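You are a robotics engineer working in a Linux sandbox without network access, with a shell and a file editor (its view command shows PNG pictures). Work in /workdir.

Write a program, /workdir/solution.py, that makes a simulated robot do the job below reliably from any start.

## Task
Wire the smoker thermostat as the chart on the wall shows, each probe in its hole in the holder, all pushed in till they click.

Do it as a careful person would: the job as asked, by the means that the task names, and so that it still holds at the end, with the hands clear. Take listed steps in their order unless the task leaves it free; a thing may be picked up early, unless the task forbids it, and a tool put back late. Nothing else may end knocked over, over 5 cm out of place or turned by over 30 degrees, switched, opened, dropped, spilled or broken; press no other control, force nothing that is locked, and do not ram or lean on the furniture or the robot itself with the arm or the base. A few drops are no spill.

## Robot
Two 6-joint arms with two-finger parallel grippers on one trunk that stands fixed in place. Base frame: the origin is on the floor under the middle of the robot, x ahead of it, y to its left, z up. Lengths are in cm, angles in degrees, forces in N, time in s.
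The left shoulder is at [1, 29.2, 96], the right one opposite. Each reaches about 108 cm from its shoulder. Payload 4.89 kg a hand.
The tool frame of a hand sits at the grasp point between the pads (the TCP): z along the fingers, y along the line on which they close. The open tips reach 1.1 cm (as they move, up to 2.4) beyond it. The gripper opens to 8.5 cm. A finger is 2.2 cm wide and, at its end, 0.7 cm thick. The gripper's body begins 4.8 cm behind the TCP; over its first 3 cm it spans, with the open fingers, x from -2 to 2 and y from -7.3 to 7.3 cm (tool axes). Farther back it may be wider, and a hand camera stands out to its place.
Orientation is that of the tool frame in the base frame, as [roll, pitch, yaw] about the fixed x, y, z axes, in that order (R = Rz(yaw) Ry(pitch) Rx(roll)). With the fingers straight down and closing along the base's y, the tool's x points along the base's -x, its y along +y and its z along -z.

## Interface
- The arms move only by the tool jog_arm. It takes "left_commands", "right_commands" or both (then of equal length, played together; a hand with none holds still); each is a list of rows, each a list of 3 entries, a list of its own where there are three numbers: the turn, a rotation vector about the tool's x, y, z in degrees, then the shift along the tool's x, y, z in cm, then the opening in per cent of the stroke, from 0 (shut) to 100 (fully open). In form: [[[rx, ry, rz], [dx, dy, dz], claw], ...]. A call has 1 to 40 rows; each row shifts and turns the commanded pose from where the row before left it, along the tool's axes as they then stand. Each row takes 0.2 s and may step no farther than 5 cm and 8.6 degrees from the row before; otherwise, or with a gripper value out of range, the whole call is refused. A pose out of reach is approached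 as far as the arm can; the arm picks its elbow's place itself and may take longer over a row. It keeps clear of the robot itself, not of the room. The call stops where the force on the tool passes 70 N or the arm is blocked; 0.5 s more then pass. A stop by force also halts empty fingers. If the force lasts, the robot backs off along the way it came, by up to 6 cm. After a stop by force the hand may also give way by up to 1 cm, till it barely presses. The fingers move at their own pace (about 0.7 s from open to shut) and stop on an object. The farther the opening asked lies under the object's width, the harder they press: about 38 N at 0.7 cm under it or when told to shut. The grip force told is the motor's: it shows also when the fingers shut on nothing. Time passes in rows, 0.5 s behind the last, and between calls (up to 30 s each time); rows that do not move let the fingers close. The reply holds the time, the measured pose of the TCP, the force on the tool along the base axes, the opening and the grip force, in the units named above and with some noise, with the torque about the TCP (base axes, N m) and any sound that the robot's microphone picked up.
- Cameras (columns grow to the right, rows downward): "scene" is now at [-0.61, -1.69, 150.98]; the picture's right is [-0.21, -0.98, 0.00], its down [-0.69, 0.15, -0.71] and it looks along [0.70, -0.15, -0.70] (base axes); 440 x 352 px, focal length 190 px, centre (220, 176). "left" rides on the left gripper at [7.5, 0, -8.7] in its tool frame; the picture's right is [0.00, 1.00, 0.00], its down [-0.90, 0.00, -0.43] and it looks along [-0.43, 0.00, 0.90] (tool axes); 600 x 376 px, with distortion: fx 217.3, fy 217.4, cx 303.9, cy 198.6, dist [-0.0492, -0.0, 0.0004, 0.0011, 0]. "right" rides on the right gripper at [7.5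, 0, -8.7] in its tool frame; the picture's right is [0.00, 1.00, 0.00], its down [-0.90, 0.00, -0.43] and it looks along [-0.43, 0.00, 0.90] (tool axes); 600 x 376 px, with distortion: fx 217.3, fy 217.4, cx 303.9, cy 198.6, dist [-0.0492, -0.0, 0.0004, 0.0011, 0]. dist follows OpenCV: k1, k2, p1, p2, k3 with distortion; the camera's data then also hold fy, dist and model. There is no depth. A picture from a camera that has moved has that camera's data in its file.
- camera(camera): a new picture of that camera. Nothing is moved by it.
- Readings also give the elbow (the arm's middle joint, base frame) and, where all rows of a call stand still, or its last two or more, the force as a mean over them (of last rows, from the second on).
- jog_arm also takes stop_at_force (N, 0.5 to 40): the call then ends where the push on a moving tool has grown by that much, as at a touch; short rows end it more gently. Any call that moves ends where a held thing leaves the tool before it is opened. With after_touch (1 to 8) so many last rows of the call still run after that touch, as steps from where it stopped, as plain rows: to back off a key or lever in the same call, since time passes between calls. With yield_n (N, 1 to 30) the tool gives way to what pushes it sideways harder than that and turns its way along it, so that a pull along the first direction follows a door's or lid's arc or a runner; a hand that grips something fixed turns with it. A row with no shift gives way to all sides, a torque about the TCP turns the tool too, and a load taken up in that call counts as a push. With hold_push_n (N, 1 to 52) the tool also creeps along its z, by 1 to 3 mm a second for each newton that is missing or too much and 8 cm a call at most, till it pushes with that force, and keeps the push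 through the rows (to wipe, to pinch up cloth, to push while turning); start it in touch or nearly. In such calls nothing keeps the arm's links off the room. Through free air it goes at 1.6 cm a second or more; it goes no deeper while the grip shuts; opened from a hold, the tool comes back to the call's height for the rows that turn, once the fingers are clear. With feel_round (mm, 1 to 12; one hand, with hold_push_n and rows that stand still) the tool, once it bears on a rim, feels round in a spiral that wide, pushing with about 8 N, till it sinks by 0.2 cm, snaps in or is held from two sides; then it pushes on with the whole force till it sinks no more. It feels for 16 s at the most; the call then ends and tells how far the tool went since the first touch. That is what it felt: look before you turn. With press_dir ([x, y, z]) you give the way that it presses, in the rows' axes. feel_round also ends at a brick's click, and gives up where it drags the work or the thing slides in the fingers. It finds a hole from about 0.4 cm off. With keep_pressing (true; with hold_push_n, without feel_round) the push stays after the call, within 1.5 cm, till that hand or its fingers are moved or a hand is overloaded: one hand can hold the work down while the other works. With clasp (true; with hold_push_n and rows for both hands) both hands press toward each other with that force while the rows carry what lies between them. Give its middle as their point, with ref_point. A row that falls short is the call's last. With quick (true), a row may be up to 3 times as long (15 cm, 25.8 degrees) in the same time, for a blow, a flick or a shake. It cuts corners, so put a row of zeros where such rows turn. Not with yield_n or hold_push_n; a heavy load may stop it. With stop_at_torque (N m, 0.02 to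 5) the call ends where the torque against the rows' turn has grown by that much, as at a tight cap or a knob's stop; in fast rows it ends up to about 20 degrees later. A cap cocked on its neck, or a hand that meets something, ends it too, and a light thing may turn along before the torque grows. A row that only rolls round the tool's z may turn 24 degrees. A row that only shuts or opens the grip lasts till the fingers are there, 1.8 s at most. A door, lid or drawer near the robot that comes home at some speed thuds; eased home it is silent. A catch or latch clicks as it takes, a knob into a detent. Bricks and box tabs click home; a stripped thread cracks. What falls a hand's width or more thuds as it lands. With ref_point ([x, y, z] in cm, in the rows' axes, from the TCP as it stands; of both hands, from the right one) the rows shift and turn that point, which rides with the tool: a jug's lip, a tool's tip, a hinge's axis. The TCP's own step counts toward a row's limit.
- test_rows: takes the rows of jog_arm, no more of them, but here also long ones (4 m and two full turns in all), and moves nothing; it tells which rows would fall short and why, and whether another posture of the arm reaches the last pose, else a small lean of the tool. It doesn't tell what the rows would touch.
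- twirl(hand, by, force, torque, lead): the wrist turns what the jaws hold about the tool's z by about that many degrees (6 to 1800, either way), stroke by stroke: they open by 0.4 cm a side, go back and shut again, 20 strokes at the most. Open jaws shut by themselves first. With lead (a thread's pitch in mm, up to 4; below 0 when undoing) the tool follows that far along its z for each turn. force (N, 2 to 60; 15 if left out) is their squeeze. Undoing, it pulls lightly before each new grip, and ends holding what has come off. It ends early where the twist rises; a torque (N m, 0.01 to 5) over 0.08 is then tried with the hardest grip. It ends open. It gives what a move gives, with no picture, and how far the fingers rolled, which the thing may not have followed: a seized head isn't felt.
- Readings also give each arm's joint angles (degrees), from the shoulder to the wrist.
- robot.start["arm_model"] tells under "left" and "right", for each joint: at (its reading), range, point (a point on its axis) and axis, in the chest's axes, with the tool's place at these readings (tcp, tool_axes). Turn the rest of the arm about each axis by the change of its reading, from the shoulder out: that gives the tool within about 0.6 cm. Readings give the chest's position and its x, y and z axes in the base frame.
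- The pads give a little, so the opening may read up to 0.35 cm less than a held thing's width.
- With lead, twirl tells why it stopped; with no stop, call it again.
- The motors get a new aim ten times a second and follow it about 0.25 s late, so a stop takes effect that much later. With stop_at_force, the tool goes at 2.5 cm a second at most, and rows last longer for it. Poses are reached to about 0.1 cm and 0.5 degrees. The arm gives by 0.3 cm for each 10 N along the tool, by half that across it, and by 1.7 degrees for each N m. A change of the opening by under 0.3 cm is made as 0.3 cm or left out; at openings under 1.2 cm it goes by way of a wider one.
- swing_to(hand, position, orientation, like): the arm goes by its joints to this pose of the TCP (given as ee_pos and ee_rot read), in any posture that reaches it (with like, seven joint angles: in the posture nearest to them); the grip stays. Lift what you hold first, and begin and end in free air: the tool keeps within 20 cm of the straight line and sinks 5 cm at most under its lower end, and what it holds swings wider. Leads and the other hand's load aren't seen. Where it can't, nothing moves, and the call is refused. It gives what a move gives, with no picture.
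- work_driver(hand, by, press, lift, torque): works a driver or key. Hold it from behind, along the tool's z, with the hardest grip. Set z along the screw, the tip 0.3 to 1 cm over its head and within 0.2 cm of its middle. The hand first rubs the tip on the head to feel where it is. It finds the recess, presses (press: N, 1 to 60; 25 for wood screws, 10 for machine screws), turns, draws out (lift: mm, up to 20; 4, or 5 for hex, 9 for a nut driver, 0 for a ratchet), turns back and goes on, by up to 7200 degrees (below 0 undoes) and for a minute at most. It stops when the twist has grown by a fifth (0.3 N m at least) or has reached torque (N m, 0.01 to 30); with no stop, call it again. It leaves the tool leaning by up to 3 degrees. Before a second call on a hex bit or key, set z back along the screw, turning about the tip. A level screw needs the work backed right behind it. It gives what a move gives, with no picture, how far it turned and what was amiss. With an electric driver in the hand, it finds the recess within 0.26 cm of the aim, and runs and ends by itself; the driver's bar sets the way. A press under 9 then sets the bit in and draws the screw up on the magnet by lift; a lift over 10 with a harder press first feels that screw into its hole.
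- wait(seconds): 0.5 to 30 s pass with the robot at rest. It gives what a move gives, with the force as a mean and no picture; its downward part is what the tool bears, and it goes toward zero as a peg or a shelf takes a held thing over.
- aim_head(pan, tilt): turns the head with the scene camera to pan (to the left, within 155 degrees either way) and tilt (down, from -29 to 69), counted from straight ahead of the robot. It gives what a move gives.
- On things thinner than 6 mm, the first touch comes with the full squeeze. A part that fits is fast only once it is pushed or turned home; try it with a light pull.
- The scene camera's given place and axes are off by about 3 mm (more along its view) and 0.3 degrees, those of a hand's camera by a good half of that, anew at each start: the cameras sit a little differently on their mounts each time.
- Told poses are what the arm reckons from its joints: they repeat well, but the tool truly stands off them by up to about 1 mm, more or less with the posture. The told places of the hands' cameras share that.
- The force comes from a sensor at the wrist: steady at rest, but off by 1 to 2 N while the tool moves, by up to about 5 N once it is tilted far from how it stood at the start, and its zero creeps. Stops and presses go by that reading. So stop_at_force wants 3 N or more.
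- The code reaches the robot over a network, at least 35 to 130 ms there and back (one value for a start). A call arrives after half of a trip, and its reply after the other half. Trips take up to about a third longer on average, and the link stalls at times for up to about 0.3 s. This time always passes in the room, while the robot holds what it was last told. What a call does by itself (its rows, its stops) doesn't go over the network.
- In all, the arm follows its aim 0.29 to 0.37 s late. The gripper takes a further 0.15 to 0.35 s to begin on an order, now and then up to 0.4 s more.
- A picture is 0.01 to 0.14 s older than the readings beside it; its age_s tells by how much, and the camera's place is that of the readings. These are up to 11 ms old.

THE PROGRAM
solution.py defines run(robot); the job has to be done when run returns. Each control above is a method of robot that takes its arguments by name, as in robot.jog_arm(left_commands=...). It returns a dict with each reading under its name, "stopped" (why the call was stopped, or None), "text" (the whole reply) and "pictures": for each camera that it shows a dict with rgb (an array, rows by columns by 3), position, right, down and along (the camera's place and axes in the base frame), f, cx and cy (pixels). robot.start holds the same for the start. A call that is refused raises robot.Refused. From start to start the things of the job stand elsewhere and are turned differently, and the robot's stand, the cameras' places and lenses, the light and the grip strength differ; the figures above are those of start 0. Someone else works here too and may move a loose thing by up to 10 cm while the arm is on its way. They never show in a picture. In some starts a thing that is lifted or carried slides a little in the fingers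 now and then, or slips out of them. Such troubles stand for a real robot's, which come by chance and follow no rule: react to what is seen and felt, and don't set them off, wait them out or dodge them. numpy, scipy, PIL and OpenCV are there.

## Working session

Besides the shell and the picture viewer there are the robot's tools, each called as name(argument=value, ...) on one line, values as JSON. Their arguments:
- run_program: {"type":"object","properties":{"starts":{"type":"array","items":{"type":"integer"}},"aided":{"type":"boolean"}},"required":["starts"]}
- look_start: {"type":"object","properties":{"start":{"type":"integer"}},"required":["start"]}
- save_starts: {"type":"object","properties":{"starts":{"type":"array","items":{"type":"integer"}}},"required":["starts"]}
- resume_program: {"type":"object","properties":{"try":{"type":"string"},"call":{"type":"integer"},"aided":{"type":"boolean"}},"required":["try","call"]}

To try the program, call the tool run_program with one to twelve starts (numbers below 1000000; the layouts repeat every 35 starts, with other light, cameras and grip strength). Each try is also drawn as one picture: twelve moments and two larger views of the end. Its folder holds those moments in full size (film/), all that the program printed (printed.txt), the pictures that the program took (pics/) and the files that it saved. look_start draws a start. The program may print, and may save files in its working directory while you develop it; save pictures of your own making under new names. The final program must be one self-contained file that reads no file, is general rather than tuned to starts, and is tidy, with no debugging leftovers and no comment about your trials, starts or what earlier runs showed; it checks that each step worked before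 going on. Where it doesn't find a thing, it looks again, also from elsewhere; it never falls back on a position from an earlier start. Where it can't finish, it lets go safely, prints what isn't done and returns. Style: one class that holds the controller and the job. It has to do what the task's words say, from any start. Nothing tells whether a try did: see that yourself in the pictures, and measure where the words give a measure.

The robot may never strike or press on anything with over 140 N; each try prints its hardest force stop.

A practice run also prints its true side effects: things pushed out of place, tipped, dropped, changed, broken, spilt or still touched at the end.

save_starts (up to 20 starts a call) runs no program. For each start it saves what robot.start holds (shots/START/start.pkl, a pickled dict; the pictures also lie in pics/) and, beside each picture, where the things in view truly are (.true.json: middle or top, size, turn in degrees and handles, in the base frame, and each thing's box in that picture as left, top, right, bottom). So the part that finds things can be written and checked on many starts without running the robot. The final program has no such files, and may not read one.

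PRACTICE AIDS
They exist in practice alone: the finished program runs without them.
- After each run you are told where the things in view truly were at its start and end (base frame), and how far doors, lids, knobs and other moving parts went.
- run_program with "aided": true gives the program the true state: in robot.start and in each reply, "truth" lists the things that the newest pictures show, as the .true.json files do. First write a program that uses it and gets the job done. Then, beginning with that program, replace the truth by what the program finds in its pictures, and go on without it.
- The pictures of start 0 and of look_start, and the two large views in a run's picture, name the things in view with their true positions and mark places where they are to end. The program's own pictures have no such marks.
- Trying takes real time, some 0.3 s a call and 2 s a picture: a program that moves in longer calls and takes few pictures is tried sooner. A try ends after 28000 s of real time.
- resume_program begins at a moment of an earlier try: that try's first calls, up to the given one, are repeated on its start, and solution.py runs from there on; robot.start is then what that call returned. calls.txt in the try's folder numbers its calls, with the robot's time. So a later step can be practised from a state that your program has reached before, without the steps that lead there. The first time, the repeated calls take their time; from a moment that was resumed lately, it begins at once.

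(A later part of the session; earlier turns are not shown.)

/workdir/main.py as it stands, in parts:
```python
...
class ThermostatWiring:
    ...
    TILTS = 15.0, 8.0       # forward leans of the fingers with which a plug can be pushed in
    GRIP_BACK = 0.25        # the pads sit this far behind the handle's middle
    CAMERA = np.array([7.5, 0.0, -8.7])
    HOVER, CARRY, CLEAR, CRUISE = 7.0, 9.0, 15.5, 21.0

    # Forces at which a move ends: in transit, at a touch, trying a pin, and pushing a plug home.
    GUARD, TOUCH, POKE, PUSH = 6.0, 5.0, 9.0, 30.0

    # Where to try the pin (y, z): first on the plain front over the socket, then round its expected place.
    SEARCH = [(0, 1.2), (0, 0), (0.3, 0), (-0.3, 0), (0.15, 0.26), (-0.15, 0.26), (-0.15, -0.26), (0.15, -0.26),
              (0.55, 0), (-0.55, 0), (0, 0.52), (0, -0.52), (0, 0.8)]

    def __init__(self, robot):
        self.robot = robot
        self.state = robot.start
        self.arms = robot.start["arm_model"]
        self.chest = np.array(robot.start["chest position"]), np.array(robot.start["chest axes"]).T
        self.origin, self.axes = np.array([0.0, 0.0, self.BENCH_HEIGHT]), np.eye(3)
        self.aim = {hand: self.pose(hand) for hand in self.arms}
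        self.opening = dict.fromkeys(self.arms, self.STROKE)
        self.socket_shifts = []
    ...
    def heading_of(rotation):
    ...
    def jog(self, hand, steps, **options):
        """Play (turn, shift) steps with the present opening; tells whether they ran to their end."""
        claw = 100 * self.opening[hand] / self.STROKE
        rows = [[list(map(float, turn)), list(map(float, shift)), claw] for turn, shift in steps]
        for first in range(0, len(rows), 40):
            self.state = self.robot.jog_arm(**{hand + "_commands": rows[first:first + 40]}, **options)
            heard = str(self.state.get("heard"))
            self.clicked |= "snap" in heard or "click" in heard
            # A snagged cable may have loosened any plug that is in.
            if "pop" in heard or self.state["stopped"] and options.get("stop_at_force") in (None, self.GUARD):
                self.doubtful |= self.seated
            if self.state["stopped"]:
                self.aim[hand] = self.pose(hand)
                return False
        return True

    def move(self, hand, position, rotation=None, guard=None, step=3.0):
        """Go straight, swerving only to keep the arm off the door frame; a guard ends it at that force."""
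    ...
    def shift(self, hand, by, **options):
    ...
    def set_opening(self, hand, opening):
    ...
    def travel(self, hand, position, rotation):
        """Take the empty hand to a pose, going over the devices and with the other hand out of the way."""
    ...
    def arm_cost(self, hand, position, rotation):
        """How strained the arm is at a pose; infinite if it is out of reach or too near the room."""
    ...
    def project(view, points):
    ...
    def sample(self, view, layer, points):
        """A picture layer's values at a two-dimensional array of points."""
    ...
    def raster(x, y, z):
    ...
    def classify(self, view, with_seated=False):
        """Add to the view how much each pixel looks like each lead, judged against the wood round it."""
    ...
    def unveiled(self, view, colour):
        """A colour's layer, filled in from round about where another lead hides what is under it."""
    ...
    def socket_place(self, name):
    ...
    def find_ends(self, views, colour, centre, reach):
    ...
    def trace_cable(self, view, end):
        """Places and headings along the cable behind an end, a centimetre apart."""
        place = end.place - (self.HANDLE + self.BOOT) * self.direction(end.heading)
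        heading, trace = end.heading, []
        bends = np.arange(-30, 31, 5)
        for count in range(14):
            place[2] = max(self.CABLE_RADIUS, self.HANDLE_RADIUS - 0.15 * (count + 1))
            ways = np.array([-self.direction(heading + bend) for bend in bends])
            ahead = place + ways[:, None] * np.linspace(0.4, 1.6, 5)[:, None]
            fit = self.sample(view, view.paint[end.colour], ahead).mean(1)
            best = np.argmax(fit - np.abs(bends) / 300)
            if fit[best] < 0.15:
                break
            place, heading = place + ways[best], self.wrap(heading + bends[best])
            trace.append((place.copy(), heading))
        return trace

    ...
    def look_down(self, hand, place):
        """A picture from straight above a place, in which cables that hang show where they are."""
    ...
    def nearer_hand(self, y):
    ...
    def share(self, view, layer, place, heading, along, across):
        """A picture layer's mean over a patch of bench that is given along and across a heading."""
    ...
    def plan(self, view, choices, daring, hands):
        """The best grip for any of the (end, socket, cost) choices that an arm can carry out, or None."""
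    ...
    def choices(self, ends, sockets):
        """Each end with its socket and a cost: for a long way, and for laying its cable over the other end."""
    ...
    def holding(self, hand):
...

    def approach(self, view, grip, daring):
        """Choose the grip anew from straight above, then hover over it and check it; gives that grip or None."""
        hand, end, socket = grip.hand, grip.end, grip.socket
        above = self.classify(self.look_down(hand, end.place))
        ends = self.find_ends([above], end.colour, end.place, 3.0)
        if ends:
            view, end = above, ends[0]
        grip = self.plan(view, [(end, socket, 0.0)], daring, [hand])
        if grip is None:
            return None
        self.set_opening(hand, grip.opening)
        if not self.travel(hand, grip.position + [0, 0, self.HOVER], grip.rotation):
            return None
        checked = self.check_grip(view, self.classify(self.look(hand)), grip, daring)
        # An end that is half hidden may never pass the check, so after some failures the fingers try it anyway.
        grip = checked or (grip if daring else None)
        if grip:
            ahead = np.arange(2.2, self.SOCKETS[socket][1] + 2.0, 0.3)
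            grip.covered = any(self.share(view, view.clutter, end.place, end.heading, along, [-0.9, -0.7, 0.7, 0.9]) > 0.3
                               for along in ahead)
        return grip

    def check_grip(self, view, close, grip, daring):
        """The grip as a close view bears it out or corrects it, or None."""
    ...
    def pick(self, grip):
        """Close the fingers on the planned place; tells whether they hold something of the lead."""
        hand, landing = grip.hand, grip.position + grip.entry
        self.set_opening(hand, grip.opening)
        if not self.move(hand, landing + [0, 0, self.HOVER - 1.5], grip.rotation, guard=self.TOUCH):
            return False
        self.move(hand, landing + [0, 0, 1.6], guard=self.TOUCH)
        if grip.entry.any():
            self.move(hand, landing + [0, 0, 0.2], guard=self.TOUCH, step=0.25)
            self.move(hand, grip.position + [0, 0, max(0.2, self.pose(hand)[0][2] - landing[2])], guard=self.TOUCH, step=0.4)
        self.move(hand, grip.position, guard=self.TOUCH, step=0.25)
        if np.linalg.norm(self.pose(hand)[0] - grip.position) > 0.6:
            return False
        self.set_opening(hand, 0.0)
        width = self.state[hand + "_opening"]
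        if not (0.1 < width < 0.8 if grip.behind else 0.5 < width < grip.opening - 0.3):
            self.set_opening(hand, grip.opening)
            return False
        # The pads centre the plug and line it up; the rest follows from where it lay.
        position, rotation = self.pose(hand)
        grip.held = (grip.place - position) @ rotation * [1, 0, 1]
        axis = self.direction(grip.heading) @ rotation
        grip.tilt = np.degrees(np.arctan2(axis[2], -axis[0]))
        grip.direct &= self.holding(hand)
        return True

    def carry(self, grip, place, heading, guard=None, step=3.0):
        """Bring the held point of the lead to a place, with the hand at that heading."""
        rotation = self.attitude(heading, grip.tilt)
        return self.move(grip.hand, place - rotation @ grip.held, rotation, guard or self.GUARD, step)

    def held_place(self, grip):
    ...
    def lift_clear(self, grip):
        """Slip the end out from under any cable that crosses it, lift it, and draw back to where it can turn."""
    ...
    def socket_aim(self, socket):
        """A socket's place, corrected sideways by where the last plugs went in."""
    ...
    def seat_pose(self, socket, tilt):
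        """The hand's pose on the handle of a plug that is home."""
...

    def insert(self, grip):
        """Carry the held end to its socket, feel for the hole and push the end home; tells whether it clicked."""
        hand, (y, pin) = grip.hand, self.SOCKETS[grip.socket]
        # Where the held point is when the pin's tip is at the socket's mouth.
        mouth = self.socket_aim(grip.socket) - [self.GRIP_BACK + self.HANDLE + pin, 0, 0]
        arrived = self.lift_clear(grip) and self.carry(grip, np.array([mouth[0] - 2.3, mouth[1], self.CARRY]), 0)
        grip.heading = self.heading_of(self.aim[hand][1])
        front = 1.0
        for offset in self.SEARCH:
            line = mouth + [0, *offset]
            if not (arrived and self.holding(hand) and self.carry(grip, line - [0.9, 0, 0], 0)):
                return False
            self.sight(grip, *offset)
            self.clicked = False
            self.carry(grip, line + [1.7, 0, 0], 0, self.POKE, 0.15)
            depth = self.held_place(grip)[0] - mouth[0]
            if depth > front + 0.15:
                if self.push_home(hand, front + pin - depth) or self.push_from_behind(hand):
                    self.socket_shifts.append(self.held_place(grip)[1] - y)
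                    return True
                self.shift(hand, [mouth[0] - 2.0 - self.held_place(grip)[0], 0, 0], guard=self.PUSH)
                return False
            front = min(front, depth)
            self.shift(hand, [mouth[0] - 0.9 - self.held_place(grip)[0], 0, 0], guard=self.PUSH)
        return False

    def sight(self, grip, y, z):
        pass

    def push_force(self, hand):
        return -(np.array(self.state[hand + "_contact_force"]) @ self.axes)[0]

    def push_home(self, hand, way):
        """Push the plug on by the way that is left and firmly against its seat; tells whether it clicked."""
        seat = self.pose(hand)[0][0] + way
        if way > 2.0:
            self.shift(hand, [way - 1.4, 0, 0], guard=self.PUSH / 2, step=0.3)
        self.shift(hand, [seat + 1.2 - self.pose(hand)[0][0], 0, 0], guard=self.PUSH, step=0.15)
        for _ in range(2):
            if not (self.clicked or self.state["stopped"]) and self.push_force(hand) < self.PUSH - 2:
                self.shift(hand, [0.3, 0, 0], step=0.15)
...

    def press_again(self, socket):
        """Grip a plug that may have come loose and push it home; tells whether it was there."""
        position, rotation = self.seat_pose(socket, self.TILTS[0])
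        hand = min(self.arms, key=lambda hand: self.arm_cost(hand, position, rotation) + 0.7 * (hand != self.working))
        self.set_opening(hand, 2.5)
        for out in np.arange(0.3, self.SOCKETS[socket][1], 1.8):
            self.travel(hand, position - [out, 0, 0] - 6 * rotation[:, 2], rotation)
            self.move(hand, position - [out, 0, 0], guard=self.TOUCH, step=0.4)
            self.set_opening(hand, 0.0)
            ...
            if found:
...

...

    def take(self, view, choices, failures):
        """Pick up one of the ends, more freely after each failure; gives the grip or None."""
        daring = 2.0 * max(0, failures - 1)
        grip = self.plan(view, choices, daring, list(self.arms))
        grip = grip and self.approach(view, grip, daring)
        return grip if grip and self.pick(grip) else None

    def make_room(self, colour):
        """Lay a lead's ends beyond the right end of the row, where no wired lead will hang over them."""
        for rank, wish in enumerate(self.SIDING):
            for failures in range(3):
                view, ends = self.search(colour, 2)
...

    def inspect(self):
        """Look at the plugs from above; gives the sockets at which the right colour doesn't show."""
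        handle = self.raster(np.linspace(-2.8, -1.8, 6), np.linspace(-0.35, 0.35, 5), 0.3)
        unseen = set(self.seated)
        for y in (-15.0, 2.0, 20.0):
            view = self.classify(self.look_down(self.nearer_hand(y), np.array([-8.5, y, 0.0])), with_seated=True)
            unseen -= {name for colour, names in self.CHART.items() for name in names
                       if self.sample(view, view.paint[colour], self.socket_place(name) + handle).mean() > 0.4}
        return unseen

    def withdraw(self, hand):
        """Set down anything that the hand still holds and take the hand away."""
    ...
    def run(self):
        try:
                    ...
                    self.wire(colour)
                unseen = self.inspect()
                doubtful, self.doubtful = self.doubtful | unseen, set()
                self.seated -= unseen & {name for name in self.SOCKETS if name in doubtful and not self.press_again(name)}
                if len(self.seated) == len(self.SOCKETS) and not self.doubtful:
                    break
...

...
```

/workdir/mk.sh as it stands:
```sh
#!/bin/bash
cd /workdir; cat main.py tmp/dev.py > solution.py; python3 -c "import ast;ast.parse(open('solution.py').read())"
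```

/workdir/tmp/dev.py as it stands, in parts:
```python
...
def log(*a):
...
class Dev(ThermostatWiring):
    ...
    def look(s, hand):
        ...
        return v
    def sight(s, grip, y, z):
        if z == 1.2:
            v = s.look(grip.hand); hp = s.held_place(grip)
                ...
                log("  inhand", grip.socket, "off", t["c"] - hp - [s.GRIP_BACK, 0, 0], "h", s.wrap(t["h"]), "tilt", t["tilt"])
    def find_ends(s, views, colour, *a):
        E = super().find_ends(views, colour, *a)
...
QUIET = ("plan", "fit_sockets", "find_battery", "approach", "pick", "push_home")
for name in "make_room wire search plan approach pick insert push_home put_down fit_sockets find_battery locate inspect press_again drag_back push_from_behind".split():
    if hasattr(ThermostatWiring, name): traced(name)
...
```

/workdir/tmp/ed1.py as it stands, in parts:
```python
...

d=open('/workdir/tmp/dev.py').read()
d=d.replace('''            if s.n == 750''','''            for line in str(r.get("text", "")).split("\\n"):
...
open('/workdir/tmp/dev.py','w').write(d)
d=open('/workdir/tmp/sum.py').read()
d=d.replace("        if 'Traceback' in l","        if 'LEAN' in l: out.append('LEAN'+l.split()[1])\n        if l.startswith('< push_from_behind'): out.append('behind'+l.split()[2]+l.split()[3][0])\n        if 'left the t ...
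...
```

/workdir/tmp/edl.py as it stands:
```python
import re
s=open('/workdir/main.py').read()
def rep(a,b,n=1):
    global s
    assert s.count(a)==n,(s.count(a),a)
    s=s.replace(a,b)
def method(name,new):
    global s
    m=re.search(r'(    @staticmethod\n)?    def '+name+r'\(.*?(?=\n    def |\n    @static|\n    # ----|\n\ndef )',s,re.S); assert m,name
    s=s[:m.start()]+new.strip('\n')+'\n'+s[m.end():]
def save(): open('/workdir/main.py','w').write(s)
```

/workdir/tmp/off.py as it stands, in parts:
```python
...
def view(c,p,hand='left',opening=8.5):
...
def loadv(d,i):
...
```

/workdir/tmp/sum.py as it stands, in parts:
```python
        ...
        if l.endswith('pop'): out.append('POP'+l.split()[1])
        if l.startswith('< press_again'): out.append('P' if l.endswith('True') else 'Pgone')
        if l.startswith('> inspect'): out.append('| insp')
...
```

View /workdir/tmp/a.png

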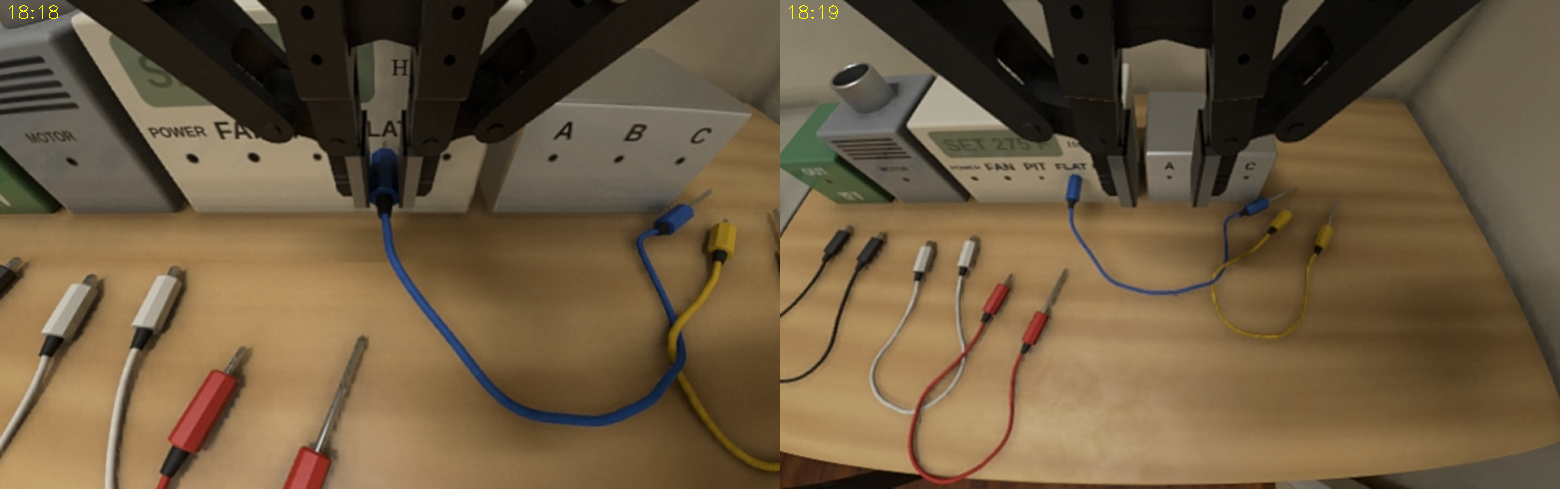

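```bash
cd /workdir/tmp && cat > e20.py <<'E'
from edl import *
rep('''
    # Where to try the pin (y, z): first on the plain front over the socket, then round its expected place.
    SEARCH = [(0, 1.2), (0, 0), (0.3, 0), (-0.3, 0), (0.15, 0.26), (-0.15, 0.26), (-0.15, -0.26), (0.15, -0.26),
              (0.55, 0), (-0.55, 0), (0, 0.52), (0, -0.52), (0, 0.8)]
''','')
rep('''            # A snagged cable may have loosened any plug that is in.
            if "pop" in heard or self.state["stopped"] and options.get("stop_at_force") in (None, self.GUARD):
''','''            # A snagged cable may have loosened any plug that is in.
            if "pop" in heard or self.state["stopped"] and options in ({}, {"stop_at_force": self.GUARD}):
''')
rep('''        bends = np.arange(-30, 31, 5)
''','''        bends, paint = np.arange(-75, 76, 5), self.unveiled(view, end.colour)
''')
rep('''fit = self.sample(view, view.paint[end.colour], ahead).mean(1)''','''fit = self.sample(view, paint, ahead).mean(1)''')
method('insert','''
    def insert(self, grip):
        """Carry the held end to its socket, find the hole and push the end home; tells whether it clicked."""
        hand, (y, pin) = grip.hand, self.SOCKETS[grip.socket]
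        # Where the held point is when the pin's tip is at the socket's mouth.
        mouth = self.socket_aim(grip.socket) - [self.GRIP_BACK + self.HANDLE + pin, 0, 0]
        arrived = self.lift_clear(grip) and self.carry(grip, np.array([mouth[0] - 2.3, mouth[1], self.CARRY]), 0)
        grip.heading = self.heading_of(self.aim[hand][1])
        # A touch on the plain front over the socket tells how far the pin stands out of the fingers.
        if not (arrived and self.poke(grip, mouth + [0, 0, 1.2])):
            return False
        front = min(self.held_place(grip)[0], mouth[0] + 1.0)
        self.draw_back(grip, mouth[0] - 0.9)
        self.clicked = False
        if self.poke(grip, mouth) and self.seat(grip, front):
            self.socket_shifts.append(self.held_place(grip)[1] - y)
            return True
        self.draw_back(grip, mouth[0] - 2.0)
        return False

    def poke(self, grip, mouth):
        """Bring the pin before a place on a device's front and move it on till it bears."""
        if not (self.holding(grip.hand) and self.carry(grip, mouth - [0.9, 0, 0], 0)):
            return False
        self.sight(grip, mouth[2])
        self.carry(grip, mouth + [1.7, 0, 0], 0, self.POKE, 0.15)
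        return self.holding(grip.hand)

    def draw_back(self, grip, x):
        self.shift(grip.hand, [x - self.held_place(grip)[0], 0, 0], guard=self.PUSH)

    def seat(self, grip, front):
        """Work the pin that bears on its socket into the hole and home; tells whether it clicked."""
        hand, pin = grip.hand, self.SOCKETS[grip.socket][1]
        entered = front + min(pin - 0.8, 1.0)
        for attempt in range(3):
            if attempt or self.held_place(grip)[0] < entered:
                self.feel_round(hand, self.POKE + 3 * attempt)
            place = self.held_place(grip)[0]
            if self.holding(hand) and place > entered and self.push_home(hand, front + pin - place):
                return True
            # The fingers have slid along the handle, or off it.
            if not self.holding(hand) or self.held_place(grip)[0] > front + pin - 0.1:
                return self.press_again(hand, grip.socket, grip.tilt) and self.clicked
        return False

    def feel_round(self, hand, force):
        """Let the wrist circle and give way under a light push, till the pin sinks into the hole."""
        inward = self.pose(hand)[1][0].tolist()
        self.jog(hand, [(np.zeros(3), np.zeros(3))] * 2, hold_push_n=force, feel_round=6, press_dir=inward)
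        self.aim[hand] = self.pose(hand)
''')
method('sight','''
    def sight(self, grip, z):
        pass
''')
method('push_from_behind','')
method('press_again','''
    def press_again(self, hand, socket, tilt):
        """Grip a plug that sticks in its socket, however far out, and push it home; tells whether one was there."""
        position, rotation = self.seat_pose(socket, tilt)
        for out in np.arange(0.3, self.SOCKETS[socket][1], 1.8):
            self.set_opening(hand, 2.5)
            self.travel(hand, position - [out, 0, 0] - 6 * rotation[:, 2], rotation)
            self.move(hand, position - [out, 0, 0], guard=self.TOUCH, step=0.4)
            self.set_opening(hand, 0.0)
            if 1.2 < self.state[hand + "_opening"] < 2.2:
                self.push_home(hand, out + 1.0)
                return True
        return False

    def secure(self, socket):
        """Make sure of a plug that may have come loose; tells whether it is in its socket."""
        pose = self.seat_pose(socket, self.TILTS[0])
        hand = min(self.arms, key=lambda hand: self.arm_cost(hand, *pose) + 0.7 * (hand != self.working))
        found = self.press_again(hand, socket, self.TILTS[0])
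        self.set_opening(hand, 2.5)
        return found
''')
rep("name in doubtful and not self.press_again(name)}","name in doubtful and not self.secure(name)}")
save()
E
python3 e20.py && cd .. && sed -i 's/    def sight(s, grip, y, z):/    def sight(s, grip, z):/; s/        if z == 1.2:/        if z > 6:/; s/press_again drag_back push_from_behind/press_again secure drag_back seat feel_round/' tmp/dev.py && grep -n -A3 -B3 "def press_again" main.py && python3 - <<'E'
import sys; sys.path.insert(0,'/workdir/tmp')
from off import *
c,v=loadv('015_start18',19); c.classify(v)
for e in c.find_ends([v],'blue',np.array([-1,-24.]),5):
    print(e); print([(p.round(1).tolist(),round(h)) for p,h in c.trace_cable(v,e)])
    g=c.plan(v,[(e,'HOLDER C',0)],0,['left','right']); print(g and (g.place,g.behind,g.heading,g.cost))
E
```

```text
906-
907-
908-
909:    def press_again(self, hand, socket, tilt):
910-        """Grip a plug that sticks in its socket, however far out, and push it home; tells whether one was there."""
911-        position, rotation = self.seat_pose(socket, tilt)
912-        for out in np.arange(0.3, self.SOCKETS[socket][1], 1.8):
namespace(colour='blue', place=array([ -1.2 , -24.52,   0.68]), heading=np.float64(-64.2018616774513), pitch=np.float64(0.0), match=np.float32(0.9670645), long_pin=np.float32(0.15374562))
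[([-2.7, -21.4, 0.5], -64)]
None
```

```bash
cd /workdir && python3 - <<'E'
import sys; sys.path.insert(0,'/workdir/tmp')
from off import *
import cv2
c,v=loadv('015_start18',19); c.classify(v)
g=c.raster(np.arange(3,-15,-0.04),np.arange(-14,-30,-0.04),0.4)
a=c.sample(v,v.rgb,g); p=c.sample(v,v.paint['blue'],g); u=c.sample(v,c.unveiled(v,'blue'),g)
im=np.hstack([a[...,::-1]]+[np.dstack([(x*255).astype(np.uint8)]*3) for x in (p,u)])
cv2.circle(im,(int((-14+21.4)/0.04),int((3+2.7)/0.04)),3,(0,0,255),-1)
cv2.imwrite('tmp/a.png',im)
E
```

```text
(no output)
```

View /workdir/tmp/a.png

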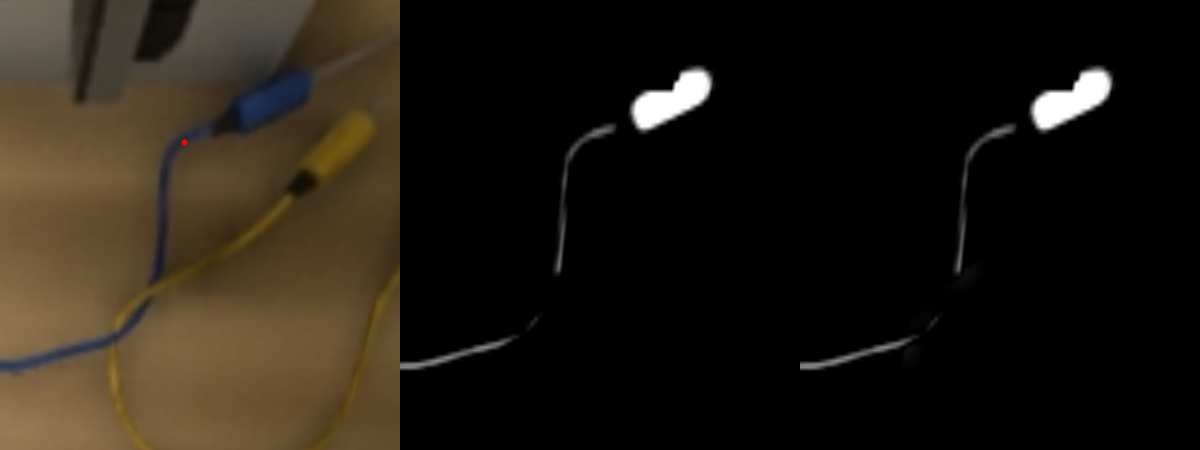

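```bash
cd /workdir/tmp && cat > e21.py <<'E'
from edl import *
import edl,re
rep('''        bends, paint = np.arange(-75, 76, 5), self.unveiled(view, end.colour)
''','''        bends, paint = np.arange(-70, 71, 5), self.unveiled(view, end.colour)
        paint = paint / 2 + cv2.dilate(paint, np.ones((3, 3)))
''')
rep("np.linspace(0.4, 1.6, 5)[:, None]","np.linspace(0.5, 1.5, 5)[:, None]")
rep("best = np.argmax(fit - np.abs(bends) / 300)","best = np.argmax(fit * (1 - np.abs(bends) / 200))")
edl.s=re.sub(r'\n\n\n+    def ','\n\n    def ',edl.s)
save()
E
python3 e21.py; cd ..; cat > tmp/tr.py <<'E'
import sys; sys.path.insert(0,'/workdir/tmp')
from off import *
import cv2
ims=[]
for a in sys.argv[1:]:
    d,i=a.split(':'); c,v=loadv(d,int(i)); c.classify(v); im=cv2.resize(v.rgb[...,::-1].copy(),None,fx=1.3,fy=1.3)
    for col in c.CHART:
        for e in c.find_ends([v],col,np.array([-8,v.eye[1]]),34)[:2]:
            for p,h in c.trace_cable(v,e):
                u,w=c.project(v,p); cv2.circle(im,(int(u*1.3+.65),int(w*1.3+.65)),1,(0,255,0),-1)
    ims.append(im)
cv2.imwrite('tmp/a.png',np.vstack([np.hstack(ims[i:i+2]) for i in range(0,len(ims),2)]))
E
python3 tmp/tr.py 015_start18:19 015_start26:5 015_start26:45 015_start15:30
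```

```text
(no output)
```

View /workdir/tmp/a.png

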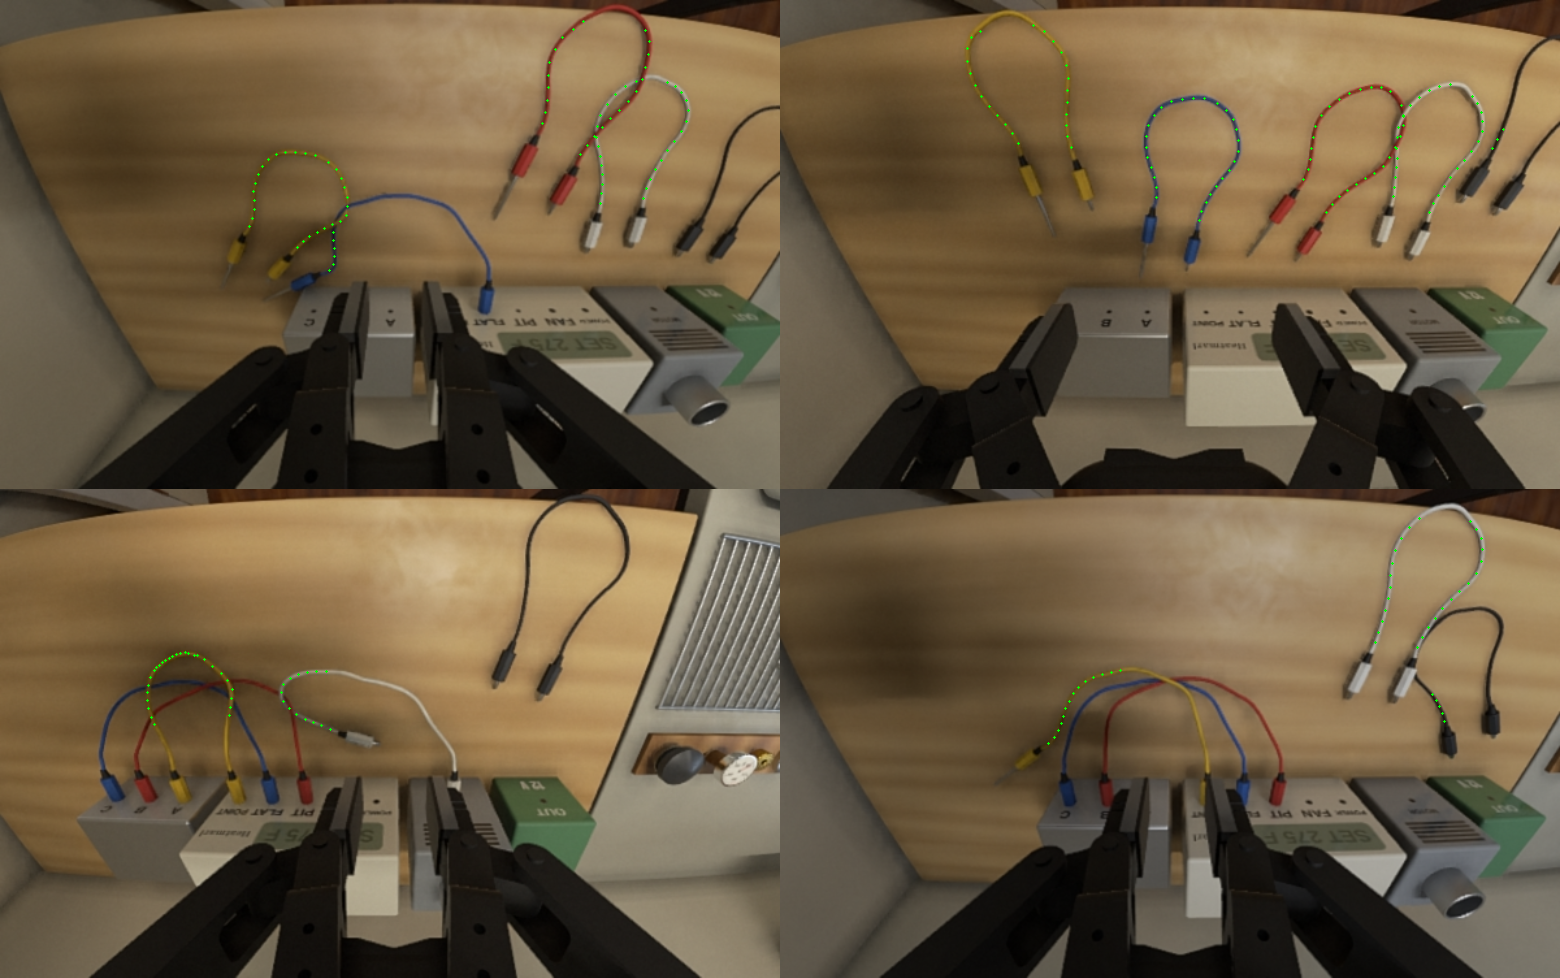

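```bash
cd /workdir/tmp && cat > e22.py <<'E'
from edl import *
rep('''        if self.poke(grip, mouth) and self.seat(grip, front):
            self.socket_shifts.append(self.held_place(grip)[1] - y)
            return True
        self.draw_back(grip, mouth[0] - 2.0)
        return False
''','''        if self.poke(grip, mouth) and self.seat(grip, front):
            self.socket_shifts.append(self.held_place(grip)[1] - y)
            return True
        if self.slid(grip, front) and self.press_again(hand, grip.socket, grip.tilt) and self.clicked:
            return True
        self.draw_back(grip, mouth[0] - 2.0)
        return False
''')
rep('''            # The fingers have slid along the handle, or off it.
            if not self.holding(hand) or self.held_place(grip)[0] > front + pin - 0.1:
                return self.press_again(hand, grip.socket, grip.tilt) and self.clicked
        return False
''','''            if self.slid(grip, front):
                break
        return False

    def slid(self, grip, front):
        """Whether the fingers have slid off the handle, or along it to where the plug should be home."""
        return not self.holding(grip.hand) or self.held_place(grip)[0] > front + self.SOCKETS[grip.socket][1] - 0.1
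''')
method('inspect','''
    def inspect(self):
        """Look at the plugs from above; gives the sockets at which the right colour shows."""
        handle = self.raster(np.linspace(-2.8, -1.8, 6), np.linspace(-0.35, 0.35, 5), 0.3)
        shown = set()
        for y in (-15.0, 2.0, 20.0):
            view = self.classify(self.look_down(self.nearer_hand(y), np.array([-8.5, y, 0.0])), with_seated=True)
            shown |= {name for colour, names in self.CHART.items() for name in names
                      if self.sample(view, view.paint[colour], self.socket_place(name) + handle).mean() > 0.4}
        return shown
''')
rep('''                unseen = self.inspect()
                doubtful, self.doubtful = self.doubtful | unseen, set()
                self.seated -= unseen & {name for name in self.SOCKETS if name in doubtful and not self.secure(name)}
''','''                shown = self.inspect()
                doubtful, self.doubtful = self.doubtful | (shown ^ self.seated), set()
                secured = {name for name in self.SOCKETS if name in doubtful and self.secure(name)}
                self.seated = (self.seated & shown) | secured
''')
method('take','''
    def take(self, view, choices, failures):
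        """Pick up one of the ends, more freely after each failure; gives the grip or None."""
        if not choices:
            return None
        daring = 2.0 * max(0, failures - 1)
        grip = self.plan(view, choices, daring, list(self.arms))
        end, socket = (grip.end, grip.socket) if grip else choices[failures % len(choices)][:2]
        grip = self.approach(view, end, socket, grip.hand if grip else self.nearer_hand(end.place[1]), daring)
        return grip if grip and self.pick(grip) else None
''')
rep('''    def approach(self, view, grip, daring):
        """Choose the grip anew from straight above, then hover over it and check it; gives that grip or None."""
        hand, end, socket = grip.hand, grip.end, grip.socket
''','''    def approach(self, view, end, socket, hand, daring):
        """Choose the grip anew from straight above, then hover over it and check it; gives that grip or None."""
''')
rep('''        grip = self.plan(view, [(end, socket, 0.0)], daring, [hand])
        if grip is None:
            return None
        self.set_opening(hand, grip.opening)
        if not self.travel(hand, grip.position + [0, 0, self.HOVER], grip.rotation):
            return None
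        checked = self.check_grip(view, self.classify(self.look(hand)), grip, daring)
''','''        grip = self.plan(view, [(end, socket, 0.0)], daring, list(self.arms))
        if grip is None:
            return None
        self.set_opening(grip.hand, grip.opening)
        if not self.travel(grip.hand, grip.position + [0, 0, self.HOVER], grip.rotation):
            return None
        checked = self.check_grip(view, self.classify(self.look(grip.hand)), grip, daring)
''')
rep('''        if not (0.1 < width < 0.8 if grip.behind else 0.5 < width < grip.opening - 0.3):
''','''        if not (0.1 < width < 0.8 if grip.behind else 0.5 < width < grip.opening - 0.3) or self.wrong_colour(grip):
''')
rep('''    def carry(self, grip,''','''    def wrong_colour(self, grip):
        """Whether the handle between the fingers plainly belongs to another lead."""
        view = self.classify(self.look(grip.hand))
        shares = {colour: self.share(view, paint, grip.place, grip.heading, np.linspace(-0.3, 1.2, 7), [-0.2, 0, 0.2])
                  for colour, paint in view.paint.items()}
        self.note(shares)
        return not grip.behind and shares[grip.end.colour] < 0.1 and max(shares.values()) > 0.7

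    def note(self, x):
        pass

    def carry(self, grip,''')
rep('''        paint = paint / 2 + cv2.dilate''','''        paint = np.maximum(paint, view.dark * (end.colour == "black"))
        paint = paint / 2 + cv2.dilate''')
save()
E
python3 e22.py; cd ..; python3 - <<'E'
s=open('/workdir/tmp/dev.py').read()
s=s.replace("    def find_ends(s,","    def note(s, x):\n        log('  shares', {k: round(float(v), 2) for k, v in x.items()})\n    def find_ends(s,")
open('/workdir/tmp/dev.py','w').write(s)
s=open('/workdir/tmp/sum.py').read()
s=s.replace("""        if l.startswith('< press_again'): out.append('P' if l.endswith('True') else 'Pgone')""","""        if l.startswith('< secure'): out.append('P' if l.endswith('True') else 'Pgone')
        if l.startswith('> feel_round'): out.append('feel'+l.split()[2])
        if l.startswith('> press_again') and not prev.startswith('> secure'): out.append('again'+l.split()[2])
        prev=l""")
open('/workdir/tmp/sum.py','w').write(s)
E
./mk.sh; python3 tmp/tr.py 015_start18:19 015_start26:5 015_start26:60 015_start15:30
```

```text
(no output)
```

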